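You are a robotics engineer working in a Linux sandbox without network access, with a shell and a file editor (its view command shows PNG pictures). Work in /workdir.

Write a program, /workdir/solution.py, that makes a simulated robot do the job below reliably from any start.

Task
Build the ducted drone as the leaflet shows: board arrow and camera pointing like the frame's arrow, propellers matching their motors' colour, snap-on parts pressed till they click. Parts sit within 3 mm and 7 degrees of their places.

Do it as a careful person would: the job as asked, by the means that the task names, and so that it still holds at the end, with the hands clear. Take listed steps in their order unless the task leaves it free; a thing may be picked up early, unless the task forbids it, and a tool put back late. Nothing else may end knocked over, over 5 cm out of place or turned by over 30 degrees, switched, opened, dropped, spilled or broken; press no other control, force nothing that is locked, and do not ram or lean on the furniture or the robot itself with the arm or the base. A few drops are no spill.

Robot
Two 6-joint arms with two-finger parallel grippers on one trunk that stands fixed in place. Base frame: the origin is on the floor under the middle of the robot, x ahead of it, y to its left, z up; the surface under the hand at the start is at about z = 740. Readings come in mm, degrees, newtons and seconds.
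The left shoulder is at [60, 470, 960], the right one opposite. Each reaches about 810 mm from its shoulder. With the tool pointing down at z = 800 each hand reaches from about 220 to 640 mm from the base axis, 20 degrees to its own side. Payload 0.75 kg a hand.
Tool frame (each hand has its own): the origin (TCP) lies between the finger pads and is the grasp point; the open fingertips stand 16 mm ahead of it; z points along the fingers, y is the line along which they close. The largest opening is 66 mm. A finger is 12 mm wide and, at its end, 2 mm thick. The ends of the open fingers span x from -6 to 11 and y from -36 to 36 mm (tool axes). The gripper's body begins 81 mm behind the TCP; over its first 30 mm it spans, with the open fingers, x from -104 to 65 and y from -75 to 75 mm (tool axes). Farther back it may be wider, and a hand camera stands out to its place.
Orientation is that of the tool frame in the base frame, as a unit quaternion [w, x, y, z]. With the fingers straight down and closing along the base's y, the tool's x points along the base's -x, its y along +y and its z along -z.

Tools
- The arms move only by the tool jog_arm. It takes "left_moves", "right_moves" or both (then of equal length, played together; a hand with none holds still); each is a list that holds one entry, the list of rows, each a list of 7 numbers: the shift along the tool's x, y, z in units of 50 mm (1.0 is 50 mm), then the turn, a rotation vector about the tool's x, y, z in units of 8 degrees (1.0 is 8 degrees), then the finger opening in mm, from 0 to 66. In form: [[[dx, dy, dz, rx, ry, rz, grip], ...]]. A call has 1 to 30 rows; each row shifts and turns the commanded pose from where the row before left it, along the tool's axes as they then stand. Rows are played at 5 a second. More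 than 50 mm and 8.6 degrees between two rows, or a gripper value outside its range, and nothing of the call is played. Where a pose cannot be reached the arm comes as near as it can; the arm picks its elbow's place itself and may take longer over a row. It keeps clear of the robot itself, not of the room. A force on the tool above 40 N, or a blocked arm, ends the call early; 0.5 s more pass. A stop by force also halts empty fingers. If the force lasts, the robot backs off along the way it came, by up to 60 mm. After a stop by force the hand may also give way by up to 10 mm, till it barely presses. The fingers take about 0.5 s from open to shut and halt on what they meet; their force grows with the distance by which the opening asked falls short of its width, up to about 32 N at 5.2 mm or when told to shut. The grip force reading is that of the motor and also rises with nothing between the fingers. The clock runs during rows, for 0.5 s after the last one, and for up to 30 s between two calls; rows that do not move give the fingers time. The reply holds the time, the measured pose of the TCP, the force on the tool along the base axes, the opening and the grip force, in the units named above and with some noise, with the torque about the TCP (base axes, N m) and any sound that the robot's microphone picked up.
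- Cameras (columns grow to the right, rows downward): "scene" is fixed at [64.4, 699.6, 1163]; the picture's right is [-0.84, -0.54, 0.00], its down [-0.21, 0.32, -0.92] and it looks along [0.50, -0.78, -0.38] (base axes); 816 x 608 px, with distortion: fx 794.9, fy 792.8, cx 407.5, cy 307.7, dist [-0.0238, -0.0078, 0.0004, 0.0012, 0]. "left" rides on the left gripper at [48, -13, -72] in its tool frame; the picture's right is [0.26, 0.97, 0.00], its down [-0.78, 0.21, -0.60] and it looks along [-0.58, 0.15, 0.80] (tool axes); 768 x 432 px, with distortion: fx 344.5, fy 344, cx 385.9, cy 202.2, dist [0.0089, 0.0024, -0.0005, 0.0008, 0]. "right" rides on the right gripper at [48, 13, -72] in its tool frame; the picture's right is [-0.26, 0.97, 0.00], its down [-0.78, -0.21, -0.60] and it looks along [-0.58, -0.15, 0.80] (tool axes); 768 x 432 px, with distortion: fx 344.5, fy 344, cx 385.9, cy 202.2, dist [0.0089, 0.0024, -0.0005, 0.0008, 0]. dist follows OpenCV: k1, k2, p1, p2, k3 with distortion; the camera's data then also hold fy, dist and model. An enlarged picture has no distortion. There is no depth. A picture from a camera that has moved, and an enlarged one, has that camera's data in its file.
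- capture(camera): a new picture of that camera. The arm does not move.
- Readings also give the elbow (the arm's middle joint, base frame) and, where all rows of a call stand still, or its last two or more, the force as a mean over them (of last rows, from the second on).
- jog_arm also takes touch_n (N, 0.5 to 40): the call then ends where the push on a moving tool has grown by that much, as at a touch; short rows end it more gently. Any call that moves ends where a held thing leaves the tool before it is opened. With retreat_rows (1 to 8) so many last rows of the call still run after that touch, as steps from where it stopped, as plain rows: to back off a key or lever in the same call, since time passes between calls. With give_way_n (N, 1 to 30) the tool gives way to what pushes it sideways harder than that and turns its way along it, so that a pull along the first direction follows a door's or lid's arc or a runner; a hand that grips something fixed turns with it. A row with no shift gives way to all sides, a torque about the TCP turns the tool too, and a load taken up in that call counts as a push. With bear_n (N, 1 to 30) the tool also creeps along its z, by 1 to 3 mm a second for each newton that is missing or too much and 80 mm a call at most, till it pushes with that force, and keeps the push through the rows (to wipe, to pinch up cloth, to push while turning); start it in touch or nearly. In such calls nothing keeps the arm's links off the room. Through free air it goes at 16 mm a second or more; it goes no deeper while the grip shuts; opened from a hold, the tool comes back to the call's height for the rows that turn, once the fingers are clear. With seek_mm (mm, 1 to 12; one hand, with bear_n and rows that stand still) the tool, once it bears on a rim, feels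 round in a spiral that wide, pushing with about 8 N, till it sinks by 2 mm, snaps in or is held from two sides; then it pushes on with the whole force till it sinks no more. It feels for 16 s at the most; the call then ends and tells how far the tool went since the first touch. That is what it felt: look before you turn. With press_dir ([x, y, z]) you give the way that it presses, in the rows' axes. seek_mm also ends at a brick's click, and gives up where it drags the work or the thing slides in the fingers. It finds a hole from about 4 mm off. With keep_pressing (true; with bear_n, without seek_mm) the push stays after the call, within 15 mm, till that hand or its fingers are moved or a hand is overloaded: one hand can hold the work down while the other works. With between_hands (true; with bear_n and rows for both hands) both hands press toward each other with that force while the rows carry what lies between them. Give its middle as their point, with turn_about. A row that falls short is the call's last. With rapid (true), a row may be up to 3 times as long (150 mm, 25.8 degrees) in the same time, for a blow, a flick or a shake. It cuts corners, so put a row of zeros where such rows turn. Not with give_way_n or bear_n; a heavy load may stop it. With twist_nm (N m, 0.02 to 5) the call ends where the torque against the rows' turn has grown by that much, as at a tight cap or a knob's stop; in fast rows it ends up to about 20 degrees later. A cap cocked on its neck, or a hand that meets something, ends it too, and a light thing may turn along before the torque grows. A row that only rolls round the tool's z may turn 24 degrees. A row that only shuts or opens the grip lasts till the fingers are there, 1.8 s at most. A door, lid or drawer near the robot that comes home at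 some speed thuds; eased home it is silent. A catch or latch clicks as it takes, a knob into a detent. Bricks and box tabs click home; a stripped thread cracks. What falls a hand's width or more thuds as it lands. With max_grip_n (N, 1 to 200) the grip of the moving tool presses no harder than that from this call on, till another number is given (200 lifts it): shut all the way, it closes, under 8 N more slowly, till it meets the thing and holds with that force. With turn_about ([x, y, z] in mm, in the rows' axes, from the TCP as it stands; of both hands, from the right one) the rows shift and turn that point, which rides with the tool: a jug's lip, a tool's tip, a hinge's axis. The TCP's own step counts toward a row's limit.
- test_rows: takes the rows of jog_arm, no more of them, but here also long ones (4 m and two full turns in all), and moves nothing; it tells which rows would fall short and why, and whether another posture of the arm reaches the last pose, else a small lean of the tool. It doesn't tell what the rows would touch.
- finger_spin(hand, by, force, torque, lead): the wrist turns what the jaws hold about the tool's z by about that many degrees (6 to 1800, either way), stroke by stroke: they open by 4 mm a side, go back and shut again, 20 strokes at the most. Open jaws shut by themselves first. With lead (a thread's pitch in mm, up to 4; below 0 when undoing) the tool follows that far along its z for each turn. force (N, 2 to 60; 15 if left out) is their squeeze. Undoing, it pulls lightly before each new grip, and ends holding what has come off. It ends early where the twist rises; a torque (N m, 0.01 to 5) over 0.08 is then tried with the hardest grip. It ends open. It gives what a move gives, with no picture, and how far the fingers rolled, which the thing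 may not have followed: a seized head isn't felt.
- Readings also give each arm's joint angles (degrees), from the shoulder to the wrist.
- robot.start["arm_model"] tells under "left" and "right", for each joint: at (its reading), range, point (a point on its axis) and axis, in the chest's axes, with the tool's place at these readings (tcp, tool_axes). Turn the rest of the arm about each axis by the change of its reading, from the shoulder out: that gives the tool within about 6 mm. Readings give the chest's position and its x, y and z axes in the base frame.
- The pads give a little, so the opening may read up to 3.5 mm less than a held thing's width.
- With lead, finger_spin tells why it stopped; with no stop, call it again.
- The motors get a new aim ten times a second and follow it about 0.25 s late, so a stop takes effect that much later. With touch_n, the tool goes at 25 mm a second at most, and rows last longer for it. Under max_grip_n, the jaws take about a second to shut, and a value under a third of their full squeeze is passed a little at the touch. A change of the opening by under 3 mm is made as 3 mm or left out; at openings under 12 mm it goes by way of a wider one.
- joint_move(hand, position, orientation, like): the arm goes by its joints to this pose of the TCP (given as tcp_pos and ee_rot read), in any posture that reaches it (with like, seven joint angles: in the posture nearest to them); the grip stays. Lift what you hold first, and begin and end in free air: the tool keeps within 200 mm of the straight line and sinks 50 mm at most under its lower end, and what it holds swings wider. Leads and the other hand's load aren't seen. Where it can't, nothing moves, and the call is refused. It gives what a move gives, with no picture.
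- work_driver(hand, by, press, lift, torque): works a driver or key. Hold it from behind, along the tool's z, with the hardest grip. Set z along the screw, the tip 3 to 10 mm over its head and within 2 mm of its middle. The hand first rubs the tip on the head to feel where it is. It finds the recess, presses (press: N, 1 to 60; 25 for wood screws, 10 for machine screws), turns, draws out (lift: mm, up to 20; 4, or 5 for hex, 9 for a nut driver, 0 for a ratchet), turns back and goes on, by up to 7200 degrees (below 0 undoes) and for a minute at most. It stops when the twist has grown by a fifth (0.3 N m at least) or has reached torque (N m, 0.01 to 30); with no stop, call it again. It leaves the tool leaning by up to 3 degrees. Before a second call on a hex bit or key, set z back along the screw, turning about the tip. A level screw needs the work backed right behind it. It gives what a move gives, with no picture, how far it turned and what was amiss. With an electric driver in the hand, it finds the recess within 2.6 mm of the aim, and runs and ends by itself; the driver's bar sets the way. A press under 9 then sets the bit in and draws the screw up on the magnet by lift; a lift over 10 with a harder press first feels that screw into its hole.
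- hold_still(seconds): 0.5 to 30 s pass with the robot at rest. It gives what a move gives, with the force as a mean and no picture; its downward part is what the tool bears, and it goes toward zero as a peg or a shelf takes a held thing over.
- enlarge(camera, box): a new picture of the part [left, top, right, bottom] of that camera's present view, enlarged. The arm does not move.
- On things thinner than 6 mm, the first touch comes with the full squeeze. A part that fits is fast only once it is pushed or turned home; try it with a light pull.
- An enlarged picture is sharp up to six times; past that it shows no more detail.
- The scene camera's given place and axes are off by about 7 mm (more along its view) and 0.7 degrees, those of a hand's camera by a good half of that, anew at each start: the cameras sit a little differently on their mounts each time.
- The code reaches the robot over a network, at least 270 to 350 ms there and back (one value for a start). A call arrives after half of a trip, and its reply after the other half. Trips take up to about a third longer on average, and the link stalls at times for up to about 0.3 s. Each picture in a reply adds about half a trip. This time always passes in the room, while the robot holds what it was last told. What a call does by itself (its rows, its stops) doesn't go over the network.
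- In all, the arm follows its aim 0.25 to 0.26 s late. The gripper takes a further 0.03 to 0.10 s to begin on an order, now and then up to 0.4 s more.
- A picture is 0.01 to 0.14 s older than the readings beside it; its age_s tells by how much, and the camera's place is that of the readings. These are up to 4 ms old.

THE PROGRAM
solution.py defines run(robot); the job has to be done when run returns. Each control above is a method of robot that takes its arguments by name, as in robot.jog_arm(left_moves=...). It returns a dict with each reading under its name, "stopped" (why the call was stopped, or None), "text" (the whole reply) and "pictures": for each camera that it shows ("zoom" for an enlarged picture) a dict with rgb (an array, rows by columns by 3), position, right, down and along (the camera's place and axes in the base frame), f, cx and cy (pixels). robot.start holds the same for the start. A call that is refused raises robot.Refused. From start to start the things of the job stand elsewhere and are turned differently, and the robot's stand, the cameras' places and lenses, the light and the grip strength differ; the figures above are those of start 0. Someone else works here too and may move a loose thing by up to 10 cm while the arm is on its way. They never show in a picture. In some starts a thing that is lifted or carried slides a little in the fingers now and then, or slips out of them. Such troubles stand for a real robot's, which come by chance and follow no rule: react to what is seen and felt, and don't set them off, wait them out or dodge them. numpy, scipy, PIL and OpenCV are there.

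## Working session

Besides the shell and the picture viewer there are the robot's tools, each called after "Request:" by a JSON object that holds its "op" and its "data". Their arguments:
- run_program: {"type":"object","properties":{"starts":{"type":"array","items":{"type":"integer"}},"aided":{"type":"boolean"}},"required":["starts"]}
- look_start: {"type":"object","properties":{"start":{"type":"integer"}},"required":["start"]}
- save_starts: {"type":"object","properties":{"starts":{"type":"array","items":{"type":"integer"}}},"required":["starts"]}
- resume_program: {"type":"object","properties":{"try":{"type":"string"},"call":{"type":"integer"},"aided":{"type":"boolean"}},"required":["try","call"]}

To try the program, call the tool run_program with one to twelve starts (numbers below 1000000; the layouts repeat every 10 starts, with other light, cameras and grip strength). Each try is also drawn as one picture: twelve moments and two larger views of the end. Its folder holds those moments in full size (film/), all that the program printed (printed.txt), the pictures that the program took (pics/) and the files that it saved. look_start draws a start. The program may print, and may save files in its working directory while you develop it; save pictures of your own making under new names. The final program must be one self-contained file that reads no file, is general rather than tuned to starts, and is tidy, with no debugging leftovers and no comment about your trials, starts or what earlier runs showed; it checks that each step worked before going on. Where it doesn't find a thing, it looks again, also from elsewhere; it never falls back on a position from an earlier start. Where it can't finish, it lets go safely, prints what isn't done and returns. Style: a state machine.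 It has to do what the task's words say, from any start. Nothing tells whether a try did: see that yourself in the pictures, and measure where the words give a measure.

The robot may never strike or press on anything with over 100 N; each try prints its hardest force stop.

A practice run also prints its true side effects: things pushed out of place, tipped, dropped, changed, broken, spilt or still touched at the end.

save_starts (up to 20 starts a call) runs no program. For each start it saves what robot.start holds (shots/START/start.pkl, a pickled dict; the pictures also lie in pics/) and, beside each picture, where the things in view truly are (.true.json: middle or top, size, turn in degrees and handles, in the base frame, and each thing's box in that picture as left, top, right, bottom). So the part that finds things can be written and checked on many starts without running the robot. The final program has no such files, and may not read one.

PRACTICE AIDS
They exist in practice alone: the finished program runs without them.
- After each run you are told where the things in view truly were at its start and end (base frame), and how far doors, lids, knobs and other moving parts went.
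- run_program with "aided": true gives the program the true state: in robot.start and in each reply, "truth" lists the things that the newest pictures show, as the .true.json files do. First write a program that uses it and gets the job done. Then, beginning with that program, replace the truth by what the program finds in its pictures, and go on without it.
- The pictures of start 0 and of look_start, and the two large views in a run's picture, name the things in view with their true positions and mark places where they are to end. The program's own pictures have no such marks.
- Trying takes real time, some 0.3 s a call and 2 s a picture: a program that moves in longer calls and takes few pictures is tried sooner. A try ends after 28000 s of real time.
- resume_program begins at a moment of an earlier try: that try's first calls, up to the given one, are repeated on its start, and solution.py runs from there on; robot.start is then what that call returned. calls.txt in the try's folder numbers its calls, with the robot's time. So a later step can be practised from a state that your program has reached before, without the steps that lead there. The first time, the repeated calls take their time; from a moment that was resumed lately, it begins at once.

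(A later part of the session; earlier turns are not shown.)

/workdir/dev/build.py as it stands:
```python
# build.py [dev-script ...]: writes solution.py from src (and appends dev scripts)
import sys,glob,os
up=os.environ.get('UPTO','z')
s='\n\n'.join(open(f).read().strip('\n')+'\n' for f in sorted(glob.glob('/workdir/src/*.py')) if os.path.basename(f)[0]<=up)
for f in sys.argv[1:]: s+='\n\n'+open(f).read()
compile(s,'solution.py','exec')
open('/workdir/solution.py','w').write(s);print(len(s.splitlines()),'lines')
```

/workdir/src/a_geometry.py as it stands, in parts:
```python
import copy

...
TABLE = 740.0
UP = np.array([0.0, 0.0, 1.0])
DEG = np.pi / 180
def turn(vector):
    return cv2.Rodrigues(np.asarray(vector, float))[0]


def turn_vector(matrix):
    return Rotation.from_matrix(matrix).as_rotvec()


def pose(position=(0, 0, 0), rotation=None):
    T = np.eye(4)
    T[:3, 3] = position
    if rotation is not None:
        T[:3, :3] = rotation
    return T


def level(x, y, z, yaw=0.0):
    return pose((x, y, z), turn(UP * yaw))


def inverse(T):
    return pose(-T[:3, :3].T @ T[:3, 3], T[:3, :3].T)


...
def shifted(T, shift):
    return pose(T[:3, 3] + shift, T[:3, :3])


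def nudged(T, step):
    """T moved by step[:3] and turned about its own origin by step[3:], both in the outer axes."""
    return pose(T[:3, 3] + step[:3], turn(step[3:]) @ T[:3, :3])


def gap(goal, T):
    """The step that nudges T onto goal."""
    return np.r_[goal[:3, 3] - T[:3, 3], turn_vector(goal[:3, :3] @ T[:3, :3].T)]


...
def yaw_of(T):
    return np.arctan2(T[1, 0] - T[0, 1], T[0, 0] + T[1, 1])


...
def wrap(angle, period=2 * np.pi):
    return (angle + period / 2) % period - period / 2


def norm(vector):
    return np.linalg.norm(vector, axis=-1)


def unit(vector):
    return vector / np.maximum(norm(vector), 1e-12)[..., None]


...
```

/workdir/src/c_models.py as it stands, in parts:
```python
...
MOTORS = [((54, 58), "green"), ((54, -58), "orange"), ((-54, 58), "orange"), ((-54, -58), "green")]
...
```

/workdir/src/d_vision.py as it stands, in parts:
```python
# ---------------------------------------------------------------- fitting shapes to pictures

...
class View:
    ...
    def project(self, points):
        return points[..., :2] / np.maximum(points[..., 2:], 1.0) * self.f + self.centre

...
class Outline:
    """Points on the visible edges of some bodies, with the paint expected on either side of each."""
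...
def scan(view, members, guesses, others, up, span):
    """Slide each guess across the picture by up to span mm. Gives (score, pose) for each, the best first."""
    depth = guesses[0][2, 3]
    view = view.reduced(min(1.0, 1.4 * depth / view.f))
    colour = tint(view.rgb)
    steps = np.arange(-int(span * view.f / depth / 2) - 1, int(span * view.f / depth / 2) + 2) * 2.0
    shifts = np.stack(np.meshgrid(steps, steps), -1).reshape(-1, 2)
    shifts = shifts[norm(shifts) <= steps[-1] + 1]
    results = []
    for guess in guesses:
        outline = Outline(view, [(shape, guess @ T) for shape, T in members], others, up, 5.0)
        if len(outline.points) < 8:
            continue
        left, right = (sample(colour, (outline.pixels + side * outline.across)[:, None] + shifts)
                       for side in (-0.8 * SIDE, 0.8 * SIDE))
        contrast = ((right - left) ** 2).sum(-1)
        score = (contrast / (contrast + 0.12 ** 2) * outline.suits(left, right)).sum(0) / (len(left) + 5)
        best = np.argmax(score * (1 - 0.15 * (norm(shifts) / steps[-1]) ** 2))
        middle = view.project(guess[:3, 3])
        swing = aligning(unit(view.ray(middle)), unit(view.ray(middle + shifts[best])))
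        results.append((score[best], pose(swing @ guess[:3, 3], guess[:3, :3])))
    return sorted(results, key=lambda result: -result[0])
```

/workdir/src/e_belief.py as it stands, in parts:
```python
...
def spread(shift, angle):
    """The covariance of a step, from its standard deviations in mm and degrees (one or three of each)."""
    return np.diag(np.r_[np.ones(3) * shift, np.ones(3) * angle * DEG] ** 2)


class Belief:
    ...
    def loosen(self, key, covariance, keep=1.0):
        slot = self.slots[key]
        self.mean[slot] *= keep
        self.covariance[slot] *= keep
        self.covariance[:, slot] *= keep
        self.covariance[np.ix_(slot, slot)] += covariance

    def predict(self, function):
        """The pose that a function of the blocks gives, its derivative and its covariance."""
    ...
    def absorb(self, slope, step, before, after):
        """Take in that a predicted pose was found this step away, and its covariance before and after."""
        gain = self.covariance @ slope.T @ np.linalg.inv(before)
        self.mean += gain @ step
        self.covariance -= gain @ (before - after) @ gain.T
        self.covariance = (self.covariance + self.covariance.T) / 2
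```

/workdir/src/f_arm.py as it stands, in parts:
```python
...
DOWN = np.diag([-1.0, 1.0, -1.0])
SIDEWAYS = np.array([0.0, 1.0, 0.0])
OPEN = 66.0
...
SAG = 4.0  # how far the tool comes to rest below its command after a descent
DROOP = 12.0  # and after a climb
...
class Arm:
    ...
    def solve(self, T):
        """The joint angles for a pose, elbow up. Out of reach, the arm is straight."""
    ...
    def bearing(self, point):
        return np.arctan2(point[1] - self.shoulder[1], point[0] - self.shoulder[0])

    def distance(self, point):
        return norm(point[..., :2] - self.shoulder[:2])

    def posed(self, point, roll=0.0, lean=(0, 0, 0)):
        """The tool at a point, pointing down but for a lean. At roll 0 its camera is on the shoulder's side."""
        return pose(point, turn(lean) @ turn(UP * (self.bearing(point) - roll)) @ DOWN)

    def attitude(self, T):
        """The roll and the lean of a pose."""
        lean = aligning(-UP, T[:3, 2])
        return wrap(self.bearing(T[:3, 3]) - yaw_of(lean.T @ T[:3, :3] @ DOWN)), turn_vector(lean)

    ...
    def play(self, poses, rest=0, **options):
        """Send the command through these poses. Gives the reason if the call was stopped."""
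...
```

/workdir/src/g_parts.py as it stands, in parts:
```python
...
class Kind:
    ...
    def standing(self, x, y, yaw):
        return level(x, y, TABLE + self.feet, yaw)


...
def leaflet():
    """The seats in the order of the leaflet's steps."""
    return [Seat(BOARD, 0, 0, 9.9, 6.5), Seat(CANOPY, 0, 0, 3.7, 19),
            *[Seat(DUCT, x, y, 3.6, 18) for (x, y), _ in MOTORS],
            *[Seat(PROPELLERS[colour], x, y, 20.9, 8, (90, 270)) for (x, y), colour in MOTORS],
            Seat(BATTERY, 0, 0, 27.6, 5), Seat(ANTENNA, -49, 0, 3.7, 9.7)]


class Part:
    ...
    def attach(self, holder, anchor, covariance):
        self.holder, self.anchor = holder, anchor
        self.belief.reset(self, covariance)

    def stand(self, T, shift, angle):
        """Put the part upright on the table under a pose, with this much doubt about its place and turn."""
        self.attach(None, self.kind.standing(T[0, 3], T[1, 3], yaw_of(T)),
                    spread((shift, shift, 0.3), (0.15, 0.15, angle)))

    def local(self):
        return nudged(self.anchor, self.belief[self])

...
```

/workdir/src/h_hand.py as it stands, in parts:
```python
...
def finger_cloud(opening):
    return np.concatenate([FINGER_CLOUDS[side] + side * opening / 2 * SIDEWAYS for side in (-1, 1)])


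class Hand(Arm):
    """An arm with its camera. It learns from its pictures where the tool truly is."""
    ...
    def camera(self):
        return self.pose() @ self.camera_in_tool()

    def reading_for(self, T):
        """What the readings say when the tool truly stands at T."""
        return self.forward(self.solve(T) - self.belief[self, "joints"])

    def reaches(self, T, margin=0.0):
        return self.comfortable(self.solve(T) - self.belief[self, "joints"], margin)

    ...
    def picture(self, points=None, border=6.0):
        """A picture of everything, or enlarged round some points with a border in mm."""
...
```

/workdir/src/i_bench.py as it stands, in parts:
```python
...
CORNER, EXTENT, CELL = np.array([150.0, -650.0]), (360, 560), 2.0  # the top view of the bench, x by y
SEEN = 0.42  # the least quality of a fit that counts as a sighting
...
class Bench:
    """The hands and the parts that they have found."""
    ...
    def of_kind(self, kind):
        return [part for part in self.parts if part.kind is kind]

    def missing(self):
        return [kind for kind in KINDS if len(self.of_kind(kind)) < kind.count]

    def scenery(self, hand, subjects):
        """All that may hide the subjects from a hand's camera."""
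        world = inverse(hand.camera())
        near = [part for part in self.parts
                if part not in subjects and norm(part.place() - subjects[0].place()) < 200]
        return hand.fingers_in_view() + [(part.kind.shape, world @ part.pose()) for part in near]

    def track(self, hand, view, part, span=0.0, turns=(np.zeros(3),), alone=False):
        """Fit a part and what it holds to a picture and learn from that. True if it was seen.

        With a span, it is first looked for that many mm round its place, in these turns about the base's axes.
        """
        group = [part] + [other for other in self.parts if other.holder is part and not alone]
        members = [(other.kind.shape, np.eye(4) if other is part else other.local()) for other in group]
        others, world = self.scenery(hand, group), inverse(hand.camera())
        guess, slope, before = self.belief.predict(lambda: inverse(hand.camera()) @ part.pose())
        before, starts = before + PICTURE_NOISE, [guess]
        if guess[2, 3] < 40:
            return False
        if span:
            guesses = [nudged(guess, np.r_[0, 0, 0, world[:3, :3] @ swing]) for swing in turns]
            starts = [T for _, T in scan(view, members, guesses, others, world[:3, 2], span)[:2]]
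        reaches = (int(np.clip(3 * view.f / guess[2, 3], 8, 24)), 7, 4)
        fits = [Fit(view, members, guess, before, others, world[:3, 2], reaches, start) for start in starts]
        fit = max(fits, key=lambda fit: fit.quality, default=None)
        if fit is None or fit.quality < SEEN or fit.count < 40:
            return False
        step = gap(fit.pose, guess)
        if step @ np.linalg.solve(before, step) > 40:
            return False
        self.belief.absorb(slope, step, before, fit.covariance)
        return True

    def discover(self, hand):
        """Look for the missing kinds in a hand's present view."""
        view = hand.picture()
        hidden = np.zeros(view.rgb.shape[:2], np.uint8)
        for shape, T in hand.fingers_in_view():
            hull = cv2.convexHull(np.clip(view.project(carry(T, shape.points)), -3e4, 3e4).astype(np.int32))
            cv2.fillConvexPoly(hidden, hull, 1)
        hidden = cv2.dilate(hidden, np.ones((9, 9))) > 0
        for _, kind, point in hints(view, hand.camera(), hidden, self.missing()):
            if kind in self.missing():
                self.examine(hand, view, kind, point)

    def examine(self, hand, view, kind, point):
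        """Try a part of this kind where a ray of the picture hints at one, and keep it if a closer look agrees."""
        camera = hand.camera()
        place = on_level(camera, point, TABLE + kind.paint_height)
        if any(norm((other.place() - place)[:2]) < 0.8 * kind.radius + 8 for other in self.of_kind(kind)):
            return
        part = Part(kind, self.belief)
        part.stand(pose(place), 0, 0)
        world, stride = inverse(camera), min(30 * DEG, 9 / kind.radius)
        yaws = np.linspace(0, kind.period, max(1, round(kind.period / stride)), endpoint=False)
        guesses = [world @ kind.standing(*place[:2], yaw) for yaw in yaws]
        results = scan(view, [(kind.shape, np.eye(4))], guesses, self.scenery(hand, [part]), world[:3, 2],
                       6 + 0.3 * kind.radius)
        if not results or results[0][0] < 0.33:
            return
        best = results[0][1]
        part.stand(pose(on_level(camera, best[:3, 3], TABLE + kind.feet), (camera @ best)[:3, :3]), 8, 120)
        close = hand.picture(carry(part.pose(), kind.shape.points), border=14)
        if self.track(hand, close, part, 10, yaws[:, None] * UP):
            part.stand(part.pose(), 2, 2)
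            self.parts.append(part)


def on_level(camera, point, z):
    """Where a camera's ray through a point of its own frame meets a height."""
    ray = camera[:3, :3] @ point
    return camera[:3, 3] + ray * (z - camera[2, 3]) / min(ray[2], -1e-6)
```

View /tmp/a.png

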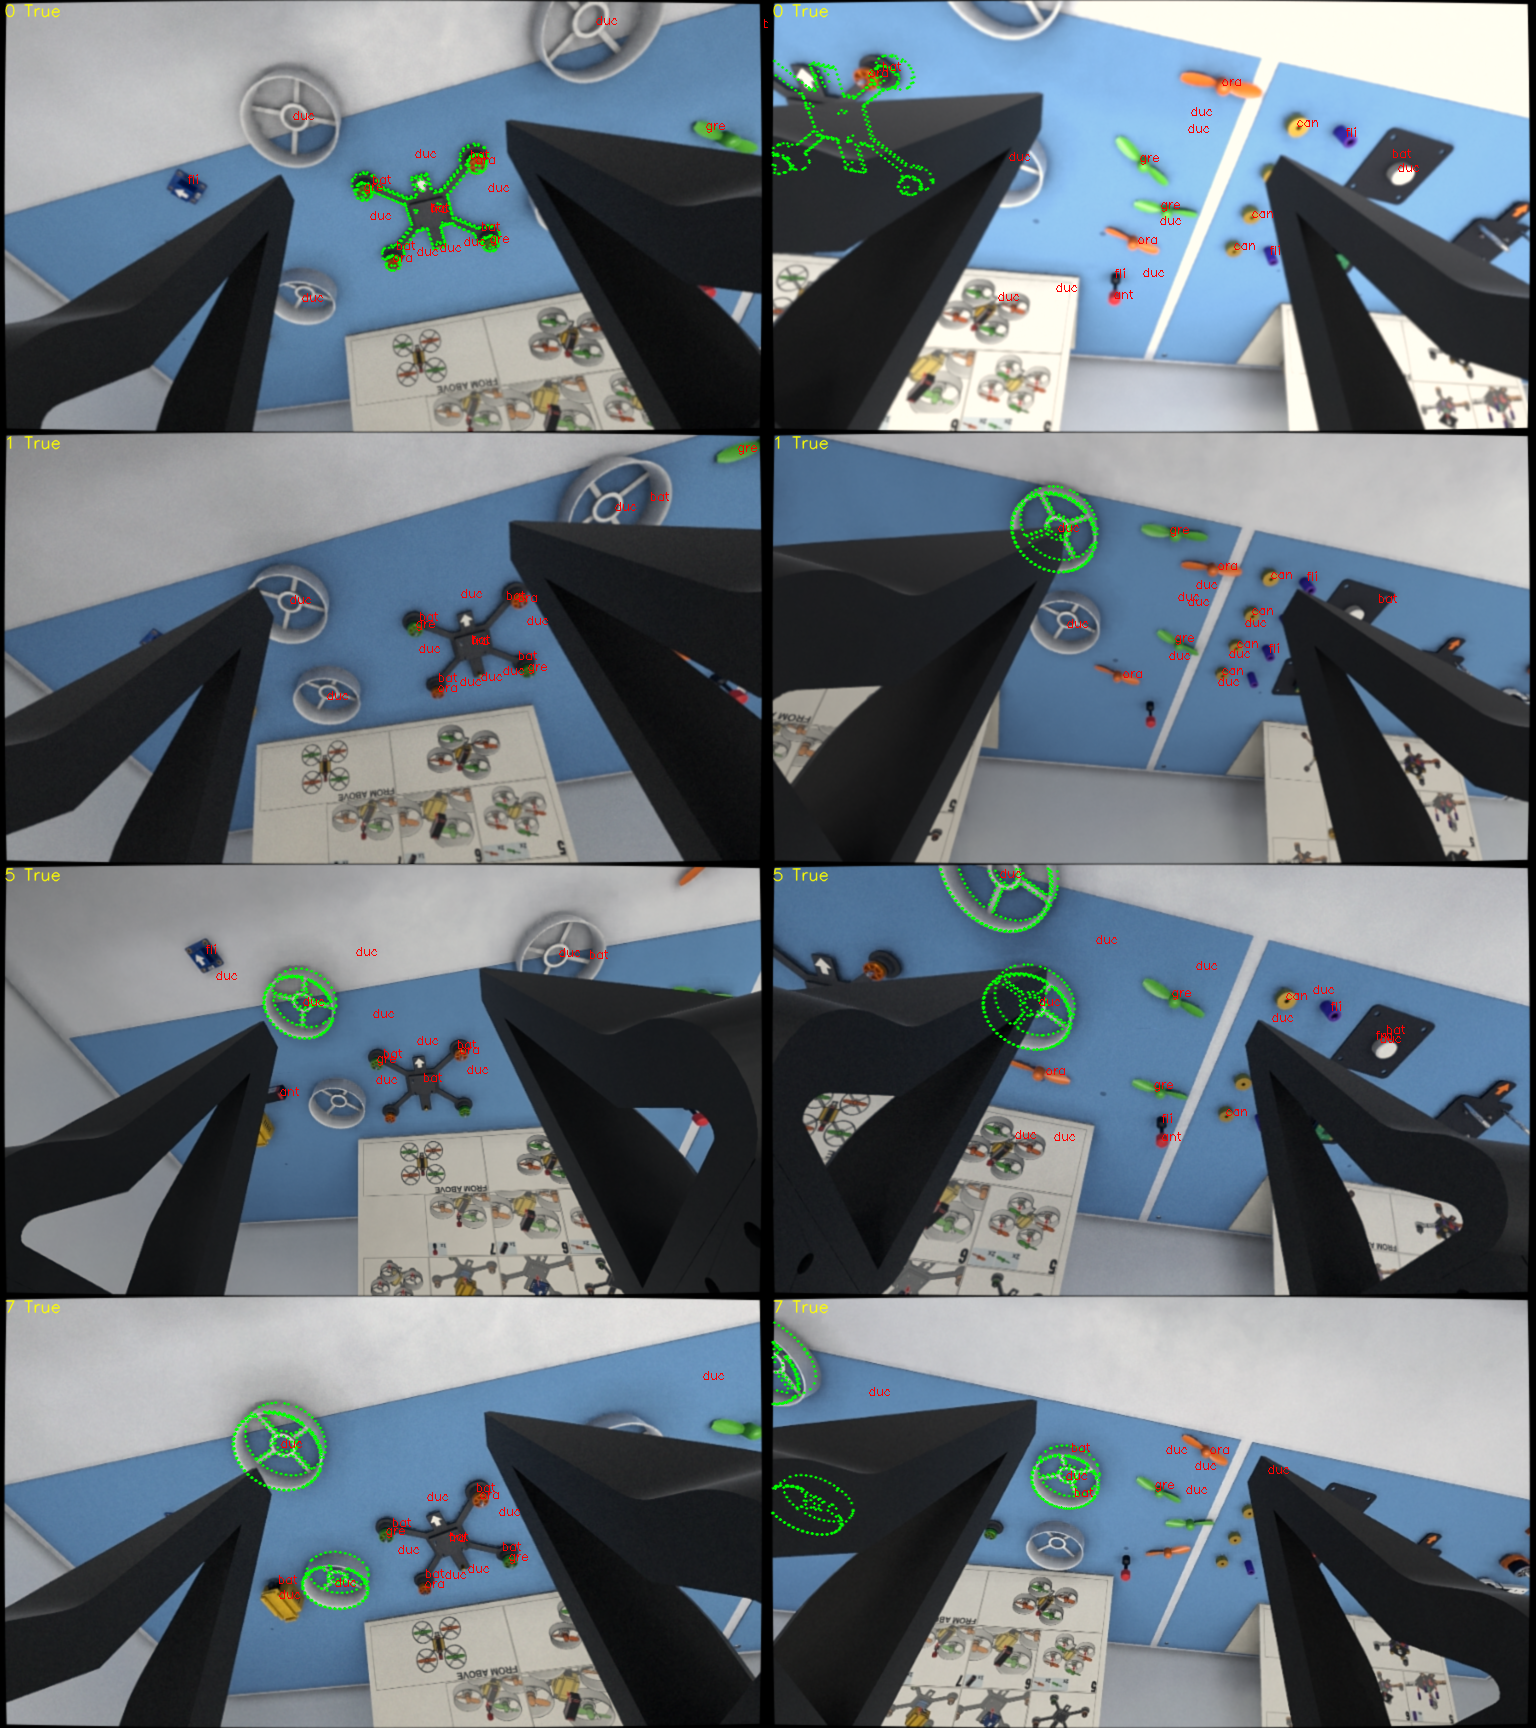

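```bash
cd /workdir && python3 - <<'E'
s=open('src/d_vision.py').read()
s=s.replace('''Gives (score, pose) for each, the best first."""''','''Gives (score, number, pose), the best first."""''')
s=s.replace("    for guess in guesses:\n        outline = Outline(view, [(shape, guess","    for number, guess in enumerate(guesses):\n        outline = Outline(view, [(shape, guess")
s=s.replace("results.append((score[best], pose(","results.append((score[best], number, pose(")
open('src/d_vision.py','w').write(s)
s=open('src/i_bench.py').read()
a=s.index("    def track(");b=s.index("    def discover(")
s=s[:a]+'''    def track(self, hand, view, part, span=0.0, turns=(np.zeros(3),), alone=False):
        """Fit a part and what it holds to a picture and learn from that. True if it was seen.

        With a span, it is first looked for that many mm round its place, in these turns about its holder's axes.
        """
        def in_camera():
            return inverse(hand.camera()) @ part.pose()

        group = [part] + [other for other in self.parts if other.holder is part and not alone]
        members = [(other.kind.shape, np.eye(4) if other is part else other.local()) for other in group]
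        others, up, anchor = self.scenery(hand, group), hand.camera()[2, :3], part.anchor
        anchors, guesses = [nudged(anchor, np.r_[0, 0, 0, swing]) for swing in turns], []
        for part.anchor in anchors:
            guesses.append(in_camera())
        depth = guesses[0][2, 3]
        starts = [(0, 0, guesses[0])] if not span else scan(view, members, guesses, others, up, span)[:3]
        best, quality = None, SEEN
        for _, number, start in starts if depth > 40 else []:
            part.anchor = anchors[number]
            guess, slope, before = self.belief.predict(in_camera)
            before = before + PICTURE_NOISE
            fit = Fit(view, members, guess, before, others, up, (int(np.clip(3 * view.f / depth, 8, 24)), 7, 4), start)
            step = gap(fit.pose, guess)
            if fit.quality > quality and fit.count >= 40 and step @ np.linalg.solve(before, step) < 40:
                anchor, quality, best = part.anchor, fit.quality, (slope, step, before, fit.covariance)
        part.anchor = anchor
        if best:
            self.belief.absorb(*best)
        return best is not None

    def observe(self, hand, part, points=None, alone=False):
        """Take a picture of a part and track it; where that fails, allow for its having been pushed or slid."""
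        points = part.kind.shape.points if points is None else points
        view = hand.picture(carry(part.pose(), points))
        if self.track(hand, view, part, alone=alone):
            return True
        if part.holder is hand:
            doubt, axis, span = spread((4, 0.5, 4), (3, 8, 4)), SIDEWAYS, 8
        else:
            doubt, axis, span = spread((8, 8, 0.3 if part.holder is None else 3), (0.3, 0.3, 8)), UP, 16
        self.belief.loosen(part, doubt)
        view = hand.picture(carry(part.pose(), points), border=span + 4)
        return self.track(hand, view, part, span, np.outer([0, -10, 10, -20, 20, -30, 30], axis) * DEG, alone)

'''+s[b:]
s=s.replace('''        best = results[0][1]
        part.stand(pose(on_level(camera, best[:3, 3], TABLE + kind.feet), (camera @ best)[:3, :3]), 8, 120)''','''        part.stand(pose(on_level(camera, results[0][2][:3, 3], TABLE + kind.feet)), 8, stride / DEG)''')
s=s.replace("results[0][0] < 0.33","results[0][0] < 0.25")
open('src/i_bench.py','w').write(s)
E
cat > src/j_plan.py <<'E'
# ---------------------------------------------------------------- room, grips and places

ROBOT_FRONT = 205.0  # the robot's own stand ends here
CLUTTER = 22.0  # the gripper's bulk stays this far above the table, whatever may lie there
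APPROACH = 42.0  # a grip is looked at, and approached, from this far back along the fingers
DRONE_RADIUS = 125.0


class Relief:
    """The heights of some things above the table in top view, widened by a margin."""

    def __init__(self, clouds, margin=4.0):
        self.heights = np.full(EXTENT, -50, np.float32)
        for cloud in clouds:
            np.maximum.at(self.heights, self.cells(cloud), cloud[:, 2] - TABLE)
        width = 2 * round(margin / CELL) + 1
        self.heights = cv2.dilate(self.heights, cv2.getStructuringElement(cv2.MORPH_ELLIPSE, (width, width)))

    @staticmethod
    def cells(points):
        index = np.clip(((points[:, :2] - CORNER) / CELL).round().astype(int), 0, np.array(EXTENT) - 1)
        return index[:, 0], index[:, 1]

    def clearance(self, points, floor=-50.0):
        return float((points[:, 2] - TABLE - np.maximum(self.heights[self.cells(points)], floor)).min())


def clouds(parts):
    return [carry(part.pose(), part.kind.cloud) for part in parts]


def backed(T, distance):
    return T @ pose(-distance * UP)


class Room:
    """Answers whether a hand can work on one part among the others."""

    def __init__(self, bench, part):
        self.part = part
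        self.others = Relief(clouds(other for other in bench.parts if part not in (other, other.holder)))

    def allows(self, hand, tool, grip, margin=1.0):
        """Whether the hand can come to this pose along its fingers, and lift from it."""
        if not all(hand.reaches(T, margin) for T in (tool, backed(tool, APPROACH), shifted(tool, 60 * UP))):
            return False
        fingers = finger_cloud(grip.opening)
        bulk = carry(tool, GRIPPER_CLOUD)
        return (bulk[:, 0].min() > ROBOT_FRONT + 5 * margin and self.others.clearance(bulk, CLUTTER) > 3 + 3 * margin
                and all(self.others.clearance(carry(backed(tool, back), fingers)) > 2 + 2 * margin for back in (0, 20)))

    def grips(self, hand, fitting=False):
        """The grips that are open to a hand where the part lies, the best first."""
        place, ranked = self.part.pose(), []
        for grip in self.part.kind.grips:
            tool = place @ grip.tool
            if (grip.fitting or not fitting) and hand.reaches(tool, 1):
                ranked.append((grip.cost + (hand.attitude(tool)[0] / (100 * DEG)) ** 2, grip))
        for _, grip in sorted(ranked, key=lambda entry: entry[0]):
            if self.allows(hand, place @ grip.tool, grip):
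                yield grip


def free_spots(parts, radius, keep_out=()):
    """Points of the table in front of the robot where a disc touches none of the parts and no (middle, radius)."""
    x, y = np.mgrid[290:561:10, -520:101:10].reshape(2, -1)
    spots = np.c_[x, y].astype(float)
    for middle, size in [(part.place(), part.kind.radius) for part in parts] + list(keep_out):
        spots = spots[norm(spots - middle[:2]) > size + radius]
    return spots
E
cat > src/k_job.py <<'E'
# ---------------------------------------------------------------- moving with care

class Trouble(Exception):
    """A step did not go as planned."""


def travel(bench, hand, goal, clearance=10.0, rest=3):
    """Go up, over everything that lies in between and down to a pose."""
    load = [part for part in bench.parts if part.holder is hand]
    relief = Relief(clouds(part for part in bench.parts if part not in load and part.holder not in load), 12)
    body = np.concatenate([GRIPPER_CLOUD, finger_cloud(hand.opening),
                           *(carry(part.local(), part.kind.cloud[::4]) for part in load)])
    start, end = hand.pose(), goal
    route = [start] + hand.route(start, end, 15)
    needed = np.array([T[2, 3] + clearance - relief.clearance(carry(T, body), 0) for T in route])
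    height = max(needed.max(), min(start[2, 3], end[2, 3]))
    corners = [shifted(T, UP * max(0, height - T[2, 3])) for T in (start, end)]
    commands = [shifted(hand.reading_for(T), DROOP * UP) for T in corners]
    if not hand.command_known:
        hand.step(np.r_[0, 0, corners[0][2, 3] - start[2, 3] + DROOP, 0, 0, 0])
        hand.anchor(commands[0])
    speed = 22 if load else 35
    poses = hand.route(hand.command, commands[0], 15) + hand.route(*commands, speed)
    poses += poses[-1:] + hand.route(commands[1], shifted(hand.reading_for(end), SAG * UP), 15)
    stop = hand.play(poses, rest)
    if stop:
        raise Trouble(f"the {hand.side} arm was stopped on its way: {stop}")


def settle(hand, goal, sideways=0.8, above=1.0, below=1.0, angle=0.8, tries=8):
    """Bring the tool to a pose by its readings. True if it got there."""
    for attempt in range(tries + 1):
        miss = gap(goal, hand.pose())
        if norm(miss[:2]) < sideways and -above < miss[2] < below and norm(miss[3:]) < angle * DEG:
            return True
        if attempt == tries or hand.command[2, 3] < hand.read[2, 3] - 6:
            return False
        stop = hand.step(miss, 10, rest=1)
        if stop:
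            raise Trouble(f"the {hand.side} arm was stopped: {stop}")


def viewpoint(hand, point, distance, roll=0.0):
    """A pose from which a hand sees a point between its fingertips, or None."""
    eye = hand.mount[:3, 3]
    sight = eye + distance * unit(FINGERTIPS - eye)
    for lean in (0, 12, 24, 36):
        T = hand.posed(point, roll, turn(UP * hand.bearing(point)) @ SIDEWAYS * -lean * DEG) @ pose(-sight)
        if hand.reaches(T, 2) and carry(T, GRIPPER_CLOUD)[:, 0].min() > ROBOT_FRONT + 10:
            return T
    return None


# ---------------------------------------------------------------- the job

HANDOVER = np.array([320.0, 0.0])  # both hands reach this point with upright fingers
SITE = np.array([410.0, -175.0])  # the right hand reaches all of a drone that stands about here


class Errand:
    """One part to be taken by a hand and put on a seat, or on the table at a pose."""

    def __init__(self, hand, part, grip, seat=None, spot=None):
        self.hand, self.part, self.grip, self.seat, self.spot = hand, part, grip, seat, spot


class Job:
    """The state machine. Each state is a method that does one thing, checks it and returns the next state."""

    def __init__(self, robot):
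        self.bench = Bench(robot)
        self.left, self.right = self.bench.left, self.bench.right
        self.seats, self.site, self.errand, self.active = leaflet(), None, None, None
        self.troubles = 0

    def run(self):
        state = self.calibrate
        while state:
            try:
                state = state()
            except Trouble as trouble:
                print("Trouble:", trouble)
                self.troubles += 1
                state = None

    @property
    def frame(self):
        return self.bench.of_kind(FRAME)[0]

    def park(self, hand):
        travel(self.bench, hand, hand.posed(np.array([330, hand.shoulder[1] * 0.85, TABLE + 170])), rest=0)

    def use(self, hand):
        """Only one hand at a time is over the work."""
        if self.active not in (None, hand):
            self.park(self.active)
        self.active = hand
        return hand

    # -- finding the parts

    def calibrate(self):
        for hand in (self.left, self.right):
            hand.anchor(hand.posed(np.array([330, hand.shoulder[1] * 0.85, TABLE + 200])))
            hand.grip(OPEN)
            if not hand.calibrate():
                raise Trouble("the fingers were not recognised")
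        return self.survey

    def survey(self):
        targets = [(470, y, 0) for y in (-400, -260, -120, 60, 200)] + [(630, y, 0) for y in (200, 60, -260, -400)]
        targets += [(350, y, 0) for y in (-400, -260, -120, 60, 200)]
        for x, y, roll in targets:
            if not self.bench.missing():
                break
            hand = self.left if y > 0 else self.right
            T = viewpoint(hand, np.array([x, y, TABLE]), 270, roll * DEG)
            if T is not None:
                travel(self.bench, self.use(hand), T)
                self.bench.discover(hand)
        if self.bench.missing():
            raise Trouble("not found: " + ", ".join(kind.name for kind in self.bench.missing()))
        return self.choose

    # -- choosing the next errand

    def loose(self):
        return [part for part in self.bench.parts if part.holder is None and part.kind is not FRAME]

    def in_the_way(self, site):
        """The loose parts that lie on the ground of the finished drone."""
        discs = carry(site, [(0, 0, 0)] + [(x, y, 0) for (x, y), _ in MOTORS])
        return [part for part in self.loose()
                if norm((discs - part.place())[:, :2]).min() < DUCT.radius + part.kind.radius + 12]

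    def choose_site(self):
        def cost(site):
            return 60 * len(self.in_the_way(site)) + norm(site[:2, 3] - SITE)

        spots = SITE + np.mgrid[-40:81:10, -80:41:10].reshape(2, -1).T
        spots = spots[(self.right.distance(spots) < 478) & (norm(spots - HANDOVER) > 190)]
        return min((FRAME.standing(*spot, self.right.bearing(spot) + np.pi) for spot in spots), key=cost)

    def choose(self):
        if self.site is None:
            self.site = self.choose_site()
        frame = self.frame
        miss = gap(self.site, frame.pose())
        placed = self.right.distance(frame.place()) < 490 and norm(miss[:2]) < 25 and abs(miss[5]) < 25 * DEG
        if placed:
            self.site = frame.pose()
        blocking = self.in_the_way(self.site)
        seat = next((seat for seat in self.seats if not seat.done), None)
        if blocking:
            self.errand = self.relay(blocking)
        elif not placed:
            self.errand = self.moving_frame()
        elif seat:
            parts = [part for part in self.loose() if part.kind is seat.kind]
            self.errand = self.fitting(parts, seat) or self.relay(parts)
        else:
            return self.finish
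        if self.errand is None:
            raise Trouble("no grip was found")
        return self.approach

    def fitting_grip(self, room, place, seat=None):
        """A grip with which the right hand can take a part from a place and put it on a seat."""
        ranked = []
        for grip in room.part.kind.grips:
            yaw = yaw_of(grip.tool @ pose(rotation=DOWN)) + np.pi
            suits = seat is None or any(abs(wrap(yaw - wanted * DEG, room.part.kind.period or 1e-6)) < 0.01
                                        for wanted in seat.tool_yaws)
            if grip.fitting and suits and room.allows(self.right, place @ grip.tool, grip):
                ranked.append((abs(self.right.attitude(place @ grip.tool)[0]), grip))
        return min(ranked, key=lambda entry: entry[0])[1] if ranked else None

    def fitting(self, parts, seat):
        for part in sorted(parts, key=lambda part: norm(part.place()[:2] - HANDOVER)):
            grip = self.fitting_grip(Room(self.bench, part), part.pose(), seat)
            if grip:
                return Errand(self.right, part, grip, seat=seat)
        return None

    def relay(self, parts):
        """An errand that brings one of these parts to a free spot from which it can be fitted."""
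        options = [(hand, part) for part in parts for hand in (self.left, self.right)]
        for hand, part in sorted(options, key=lambda option: option[0].distance(option[1].place())):
            kind, room = part.kind, Room(self.bench, part)
            keep_out = [(self.site[:3, 3], DRONE_RADIUS - 10)] + ([(HANDOVER, 45)] if hand is self.right else [])
            spots = free_spots([other for other in self.bench.parts if other is not part], kind.radius + 18, keep_out)
            spots = spots[(self.right.distance(spots) < 555) & (self.right.distance(spots) > 300)]
            aim = HANDOVER if hand is self.left else part.place()[:2]
            spots = spots[np.argsort(norm(spots - aim))][:40]
            seat = next(seat for seat in self.seats if seat.kind is kind)
            for grip in itertools.islice(room.grips(hand), 4):
                for spot in spots:
                    for swing in (0, 30, -30, 60, -60, 90, -90):
                        yaw = yaw_of(part.pose()) + hand.bearing(spot) - hand.bearing(part.place()) + swing * DEG
                        place = kind.standing(*spot, yaw)
                        if room.allows(hand, place @ inverse(grip.held), grip, 1.5) and self.fitting_grip(room, place, seat):
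                            return Errand(hand, part, grip, spot=place)
        return None

    def moving_frame(self):
        room = Room(self.bench, self.frame)
        for grip in room.grips(self.right):
            if room.allows(self.right, self.site @ grip.tool, grip):
                return Errand(self.right, self.frame, grip, spot=self.site)
        return None

    # -- taking a part

    def approach(self):
        hand, part, grip = self.use(self.errand.hand), self.errand.part, self.errand.grip
        hand.opening = OPEN
        travel(self.bench, hand, backed(part.pose() @ grip.tool, APPROACH))
        self.bench.belief.loosen(part, spread((2, 2, 0), (0, 0, 2)))
        if not self.bench.observe(hand, part):
            self.bench.parts.remove(part)
            return self.survey
        return self.grasp if Room(self.bench, part).allows(hand, part.pose() @ grip.tool, grip, 0) else self.choose

    def grasp(self):
        hand, part, grip = self.errand.hand, self.errand.part, self.errand.grip
        hand.opening = grip.opening
        settle(hand, backed(part.pose() @ grip.tool, 24), 1.5, 3, 3, 1.5)
        if not self.bench.observe(hand, part):
            return self.approach
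        goal = part.pose() @ grip.tool
        settle(hand, backed(goal, 8), 1, 2, 2)
        settle(hand, goal, 1, 0.8, 1.5, 1.5, tries=4)
        hand.grip(0)
        if not grip.width - 4.5 < hand.width < grip.width + 2:
            raise Trouble(f"the {part.kind.name} was missed")
        part.attach(hand, grip.held, spread((1.2, 0.3, 1.2), (2, 3, 3)))
        return self.carry

    def look_at_load(self):
        hand, part = self.errand.hand, self.errand.part
        self.bench.belief.loosen(part, spread((0.4, 0.05, 0.4), (0.3, 1, 0.3)))
        if not self.bench.observe(hand, part):
            raise Trouble(f"the {part.kind.name} is not in the hand")

    def target(self, height=0.0):
        """The tool's pose that holds the part this far above where it is to go."""
        errand = self.errand
        place = errand.spot
        if errand.seat:
            seat = self.frame.pose() @ errand.seat.place
            held = yaw_of(inverse(errand.part.local()) @ pose(rotation=DOWN)) + np.pi
            period = errand.part.kind.period
            swing = wrap(errand.seat.tool_yaws[0] * DEG - held)
            place = seat @ level(0, 0, 0, swing - wrap(swing, period) if period else swing)
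        return shifted(place @ inverse(errand.part.local()), height * UP)

    def carry(self):
        errand = self.errand
        travel(self.bench, errand.hand, self.target(errand.seat.engage + 20 if errand.seat else 18))
        self.look_at_load()
        return self.align if errand.seat else self.set_down

    # -- putting it down

    def set_down(self):
        hand, part = self.errand.hand, self.errand.part
        settle(hand, self.target(5), 2, 2, 2, 1)
        settle(hand, self.target(-0.3), 3, 0.8, 3, 2, tries=3)
        self.let_go(None)
        self.bench.observe(hand, part)
        return self.choose

    def let_go(self, holder):
        hand, part = self.errand.hand, self.errand.part
        place = part.pose()
        hand.grip(self.errand.grip.opening)
        if holder is None:
            part.stand(place, 1.5, 3)
        else:
            part.attach(holder, inverse(holder.pose()) @ place, spread((0.5, 0.5, 1.5), (1.5, 1.5, 2)))
        hand.step(np.r_[-APPROACH * hand.pose()[:3, 2] + (DROOP - SAG) * UP, 0, 0, 0], 12)
        hand.grip(OPEN)

    def look_at_frame(self):
        self.bench.belief.loosen(self.frame, spread((0.3, 0.3, 0), (0, 0, 0.2)))
        if not self.bench.observe(self.right, self.frame):
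            raise Trouble("the frame is not where it was")

    def align(self):
        hand, seat = self.right, self.errand.seat
        self.look_at_frame()
        settle(hand, self.target(seat.engage + 8), 1, 2, 2)
        self.look_at_load()
        self.look_at_frame()
        settle(hand, self.target(seat.engage + 3), 0.5, 1.5, 2, 0.6)
        return self.press

    def press(self):
        hand, seat = self.right, self.errand.seat
        for _ in range(30):
            miss = gap(self.target(), hand.pose())
            print("   press", miss[:3].round(2), (miss[3:] / DEG).round(1), "lag", gap(hand.command, hand.read)[:3].round(1),
                  hand.reply.get("right_mean force"), hand.width, [l for l in hand.reply["text"].split("\n") if "sound" in l or "click" in l or "hear" in l])
            if hand.command[2, 3] - hand.read[2, 3] < -22:
                break
            if hand.step(np.r_[0.7 * miss[:2], -2.0, 0.5 * miss[3:]], rest=2):
                print(hand.reply["text"])
                break
        hand.step(np.r_[0, 0, hand.read[2, 3] + SAG - hand.command[2, 3], 0, 0, 0])
        self.let_go(self.frame)
        return self.check

    def check(self):
        seat, part = self.errand.seat, self.errand.part
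        self.bench.belief.loosen(self.frame, spread((1.5, 1.5, 0), (0, 0, 1)))
        self.bench.observe(self.right, self.frame, alone=True)
        self.bench.observe(self.right, part)
        print("   seated", part.kind.name, part.local()[:3, 3].round(2), (turn_vector(part.local()[:3, :3]) / DEG).round(1))
        seat.part, seat.done = part, True
        return self.choose

    def finish(self):
        self.park(self.right)
        return None


def run(robot):
    Job(robot).run()
E
sed -i 's/^import copy$/import copy\nimport itertools/' src/a_geometry.py
cat > dev/x_log.py <<'E'
# ---- development logging (not part of the final program)
import pickle, time, traceback, sys, os
np.set_printoptions(precision=2, suppress=True, linewidth=200)
_U=np.array([1,1,1,DEG,DEG,DEG]); _LOG=dict(n=0,calls=0,items=[],truth={},fits=[],moves=[])
_Fit=Fit
class Fit(_Fit):
    def __init__(s,view,members,guess,covariance,others,up,*a,**k):
        _Fit.__init__(s,view,members,guess,covariance,others,up,*a,**k);s.guess=guess;s.args=(members,covariance,others,up);_LOG['fits'].append(s)
def _draw(view,fit,label):
    im=np.clip(view.rgb,0,255).astype(np.uint8)[...,::-1].copy()
    if fit is not None and hasattr(fit,'outline'):
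        for p,h in zip(fit.outline.pixels,fit.hits): cv2.circle(im,(int(p[0]*8),int(p[1]*8)),6,(0,255,0) if h>.35 else (255,0,255),-1,cv2.LINE_AA,3)
    cv2.putText(im,label,(4,18),0,.6,(0,255,255),2,cv2.LINE_AA);return im
_NAMES={id(k.shape):k.name for k in KINDS}
for _s in (-1,1): _NAMES[id(FINGERS[_s])]=('finger',_s);_NAMES[id(KNUCKLES[_s])]=('knuckle',_s)
_track=Bench.track
def _t(s,hand,view,part,span=0.0,*a,**k):
    _LOG['fits']=[];ok=_track(s,hand,view,part,span,*a,**k);fs=_LOG['fits'];_LOG['n']+=1;n=_LOG['n']
    f=max(fs,key=lambda f:f.quality,default=None);where='hand' if part.holder is hand else 'table' if part.holder is None else 'on'
    lab=f"{n} c{_LOG['calls']} {hand.side[0]} {part.kind.name} {where} {'ok' if ok else 'FAIL'} "+'/'.join(f'{g.quality:.2f}' for g in fs)
    if f is not None:
        st=gap(f.pose,f.guess);R=hand.camera()[:3,:3];C=R@f.covariance[:3,:3]@R.T
        print(f"  [{lab}] n={f.count} span={span} step",R@st[:3],R@st[3:]/DEG,'sd',np.sqrt(np.diag(C)),f"m={st@np.linalg.solve(f.args[1],st):.0f}",*(('held',gap(part.local(),_JOB.errand.grip.held)/_U) if where=='hand' else ()))
        _LOG['items'].append(dict(n=n,call=view.call,gains=hand.gains,kind=part.kind.name,where=where,ok=ok,pose=f.pose,guess=f.guess,cov=f.args[1],up=f.args[3],q=f.quality,count=f.count,side=hand.side,
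            members=[(_NAMES.get(id(a)),T) for a,T in f.args[0]],others=[(_NAMES.get(id(a)),T) for a,T in f.args[2]]))
    else: print(f"  [{lab}]")
    cv2.imwrite(f'v{n:03d}.jpg',_draw(view,f,lab),[cv2.IMWRITE_JPEG_QUALITY,88]);return ok
Bench.track=_t
_pic=Hand.picture
def _p(s,*a,**k):
    v=_pic(s,*a,**k);v.call=_LOG['calls'];return v
Hand.picture=_p
_scan=scan
def scan(view,members,guesses,others,up,span):
    r=_scan(view,members,guesses,others,up,span)
    if _LOG.get('ex'): print('   scan',_NAMES.get(id(members[0][0])),view.project(guesses[0][:3,3]).round(),[round(float(x[0]),2) for x in r[:2]]);_LOG['ex']=False
    return r
_ex=Bench.examine
def _e(s,*a):
    _LOG['ex']=True;_ex(s,*a);_LOG['ex']=False
Bench.examine=_e
_settle=settle
def settle(hand,goal,*a,**k):
    c=_LOG['calls'];m0=gap(goal,hand.pose());r=_settle(hand,goal,*a,**k);m=gap(goal,hand.pose())/_U
    print(f"   settle {r} in {_LOG['calls']-c} from",m0[:3],'left',m,'lag',gap(hand.command,hand.read)[:3]);return r
class _R:
    def __init__(s,r): s.r=r;s.start=r.start;s.Refused=r.Refused
    def __getattr__(s,n):
        def f(**k):
            o=getattr(s.r,n)(**k);_LOG['calls']+=1
            for t in o.get('truth',[]) or []: _LOG['truth'][t['name'],tuple(t['centre'])]=t
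            if n!='enlarge':
                ex=[l for l in o['text'].split('\n') if not l.startswith(('t:','left_','right_','chest','right joints','left joints'))]
                if ex or o['stopped']: print(f"  !c{_LOG['calls']}",o['stopped'],ex)
                _LOG['moves'].append((_LOG['calls'],n,k,{a:b for a,b in o.items() if a not in('pictures','truth','text')}))
            return o
        return f
def _wrap(name):
    g=getattr(Job,name)
    def f(s):
        e=s.errand;x=''
        if name=='approach':
            t=e.part.pose()@e.grip.tool;r,l=e.hand.attitude(t)
            x=f"{e.hand.side} {e.part.kind.name} at {e.part.place()[:2]} roll {r/DEG:.0f} lean {norm(l)/DEG:.0f} cost {e.grip.cost:.1f} q {(e.hand.solve(t)/DEG).round()} -> {'seat' if e.seat else e.spot[:2,3]}"
        if name=='choose' and not _LOG.get('shown'):
            _LOG['shown']=1;print([(p.kind.name[:6],*p.place()[:2].round().tolist(),round(yaw_of(p.pose())/DEG+90)) for p in s.bench.parts])
        print(f"{name.upper()} c{_LOG['calls']} t={s.right.reply['t']} cpu={time.process_time():.0f} {x}");return g(s)
    f.__name__=name;setattr(Job,name,f)
for _n in 'calibrate survey choose approach grasp carry set_down align press check finish recover inspect hunt'.split():
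    if hasattr(Job,_n): _wrap(_n)
def run(robot):
    global _JOB
    so=sys.stdout;sys.stdout=open('log.txt','w',buffering=1)
    try:
        _JOB=Job(_R(robot));_JOB.run()
    except Exception: traceback.print_exc(file=sys.stdout)
    for h in (_JOB.left,_JOB.right): print(h.side,_JOB.bench.belief[h,'joints']/DEG)
    sys.stdout.close();sys.stdout=so
    pickle.dump(dict(items=_LOG['items'],moves=_LOG['moves']),open('log.pkl','wb'))
    L=open('log.txt').read().split('\n');print('\n'.join(l[:160] for l in L if 'rouble' in l or 'Error' in l or 'ot done' in l))
E
python3 dev/build.py dev/x_log.py && python3 -c "import solution"
```

```text
1569 lines
```

Request:
{"op": "run_program", "data": {"starts": [1,0]}}

```text
start 1: the program ran to its end; ended at 126 s after 94 calls; force stops 0; side effects: none; picture: runs/008_start1/film.png
truly, at the start (base frame, mm): ducted drone frame middle [569.0, -67.0, 756.0], turned -87.0 degrees; flight board middle [467.0, -438.0, 746.0], turned -65.0 degrees; propeller duct middle [441.0, 78.0, 753.0], turned -105.0 degrees; propeller duct middle [453.0, -256.0, 753.0], turned -80.0 degrees; propeller duct middle [599.0, -266.0, 753.0], turned -89.0 degrees; propeller duct middle [566.0, 97.0, 753.0], turned -68.0 degrees; push-on propeller middle [455.0, 263.0, 748.0], turned -86.0 degrees; push-on propeller middle [580.0, 255.0, 748.0], turned -115.0 degrees; push-on propeller middle [660.0, 179.0, 748.0], turned -108.0 degrees; push-on propeller middle [421.0, 207.0, 748.0], turned -87.0 degrees; camera canopy middle [583.0, -395.0, 754.0], turned -110.0 degrees; clip-in battery middle [502.0, -362.0, 749.0], turned 16.0 degrees; video antenna middle [722.0, 244.0, 762.0], turned -120.0 degrees; thumb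 nut middle [450.0, 337.0, 746.0], turned -90.0 degrees; spacer middle [450.0, 387.0, 752.0], turned -90.0 degrees; thumb nut middle [508.0, 337.0, 746.0], turned -90.0 degrees
truly, at the end (base frame, mm): ducted drone frame middle [570.0, -60.0, 756.0], turned -87.0 degrees; propeller duct middle [441.0, 78.0, 753.0], turned -105.0 degrees; propeller duct middle [418.0, -360.0, 753.0], turned -93.0 degrees; propeller duct middle [599.0, -266.0, 753.0], turned -89.0 degrees; propeller duct middle [566.0, 97.0, 753.0], turned -68.0 degrees; push-on propeller middle [455.0, 263.0, 748.0], turned -86.0 degrees; push-on propeller middle [580.0, 255.0, 748.0], turned -115.0 degrees; push-on propeller middle [660.0, 179.0, 748.0], turned -108.0 degrees; push-on propeller middle [421.0, 207.0, 748.0], turned -87.0 degrees; video antenna middle [722.0, 244.0, 762.0], turned -120.0 degrees; spacer middle [450.0, 387.0, 752.0], turned -90.0 degrees; thumb nut middle [450.0, 337.0, 746.0], turned -90.0 degrees; top plate middle [480.0, 475.0, 748.0], turned -95.0 degrees; spacer middle [508.0, 387.0, 752.0], turned -90.0 degrees; thumb nut middle [508.0, 337.0, 746.0], turned -90.0 degrees; ducted drone leaflet middle [787.0, -213.0, 873.0], turned -94.0 degrees
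Trouble: the right arm was stopped on its way: stopped in row 1 (right hand): the held thing left the tool; the commanded pose is now the measured one

start 0: the program ran to its end; ended at 113 s after 88 calls; force stops 0; side effects: duct frame is still touched; picture: runs/008_start0/film.png
truly, at the start (base frame, mm): ducted drone frame middle [528.0, -92.0, 756.0], turned -90.0 degrees; flight board middle [426.0, -342.0, 746.0], turned -57.0 degrees; propeller duct middle [377.0, 72.0, 753.0], turned -97.0 degrees; propeller duct middle [385.0, -189.0, 753.0], turned -73.0 degrees; propeller duct middle [618.0, -285.0, 753.0], turned -90.0 degrees; propeller duct middle [545.0, 60.0, 753.0], turned -61.0 degrees; push-on propeller middle [428.0, 254.0, 748.0], turned -90.0 degrees; push-on propeller middle [579.0, 239.0, 748.0], turned -93.0 degrees; push-on propeller middle [636.0, 209.0, 748.0], turned -112.0 degrees; push-on propeller middle [521.0, 200.0, 748.0], turned -127.0 degrees; camera canopy middle [683.0, -406.0, 754.0], turned -90.0 degrees; clip-in battery middle [515.0, -414.0, 749.0], turned -4.0 degrees; video antenna middle [708.0, 199.0, 762.0], turned -86.0 degrees; thumb nut middle [450.0, 337.0, 746.0], turned -90.0 degrees; thumb nut middle [508.0, 337.0, 746.0], turned -90.0 degrees; spacer middle [450.0, 387.0, 752.0], turned -90.0 degrees
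truly, at the end (base frame, mm): ducted drone frame middle [528.0, -95.0, 756.0], turned -90.0 degrees; flight board middle [426.0, -342.0, 746.0], turned -57.0 degrees; propeller duct middle [377.0, 72.0, 753.0], turned -97.0 degrees; propeller duct middle [337.0, -344.0, 753.0], turned -89.0 degrees; propeller duct middle [618.0, -285.0, 753.0], turned -90.0 degrees; propeller duct middle [545.0, 60.0, 753.0], turned -61.0 degrees; push-on propeller middle [428.0, 254.0, 748.0], turned -90.0 degrees; push-on propeller middle [579.0, 239.0, 748.0], turned -93.0 degrees; push-on propeller middle [636.0, 209.0, 748.0], turned -112.0 degrees; push-on propeller middle [521.0, 200.0, 748.0], turned -127.0 degrees; clip-in battery middle [515.0, -414.0, 749.0], turned -4.0 degrees; video antenna middle [708.0, 199.0, 762.0], turned -86.0 degrees; spacer middle [450.0, 387.0, 752.0], turned -90.0 degrees; thumb nut middle [450.0, 337.0, 746.0], turned -90.0 degrees; top plate middle [480.0, 475.0, 748.0], turned -95.0 degrees; spacer middle [508.0, 387.0, 752.0], turned -90.0 degrees
Trouble: the frame was missed
```

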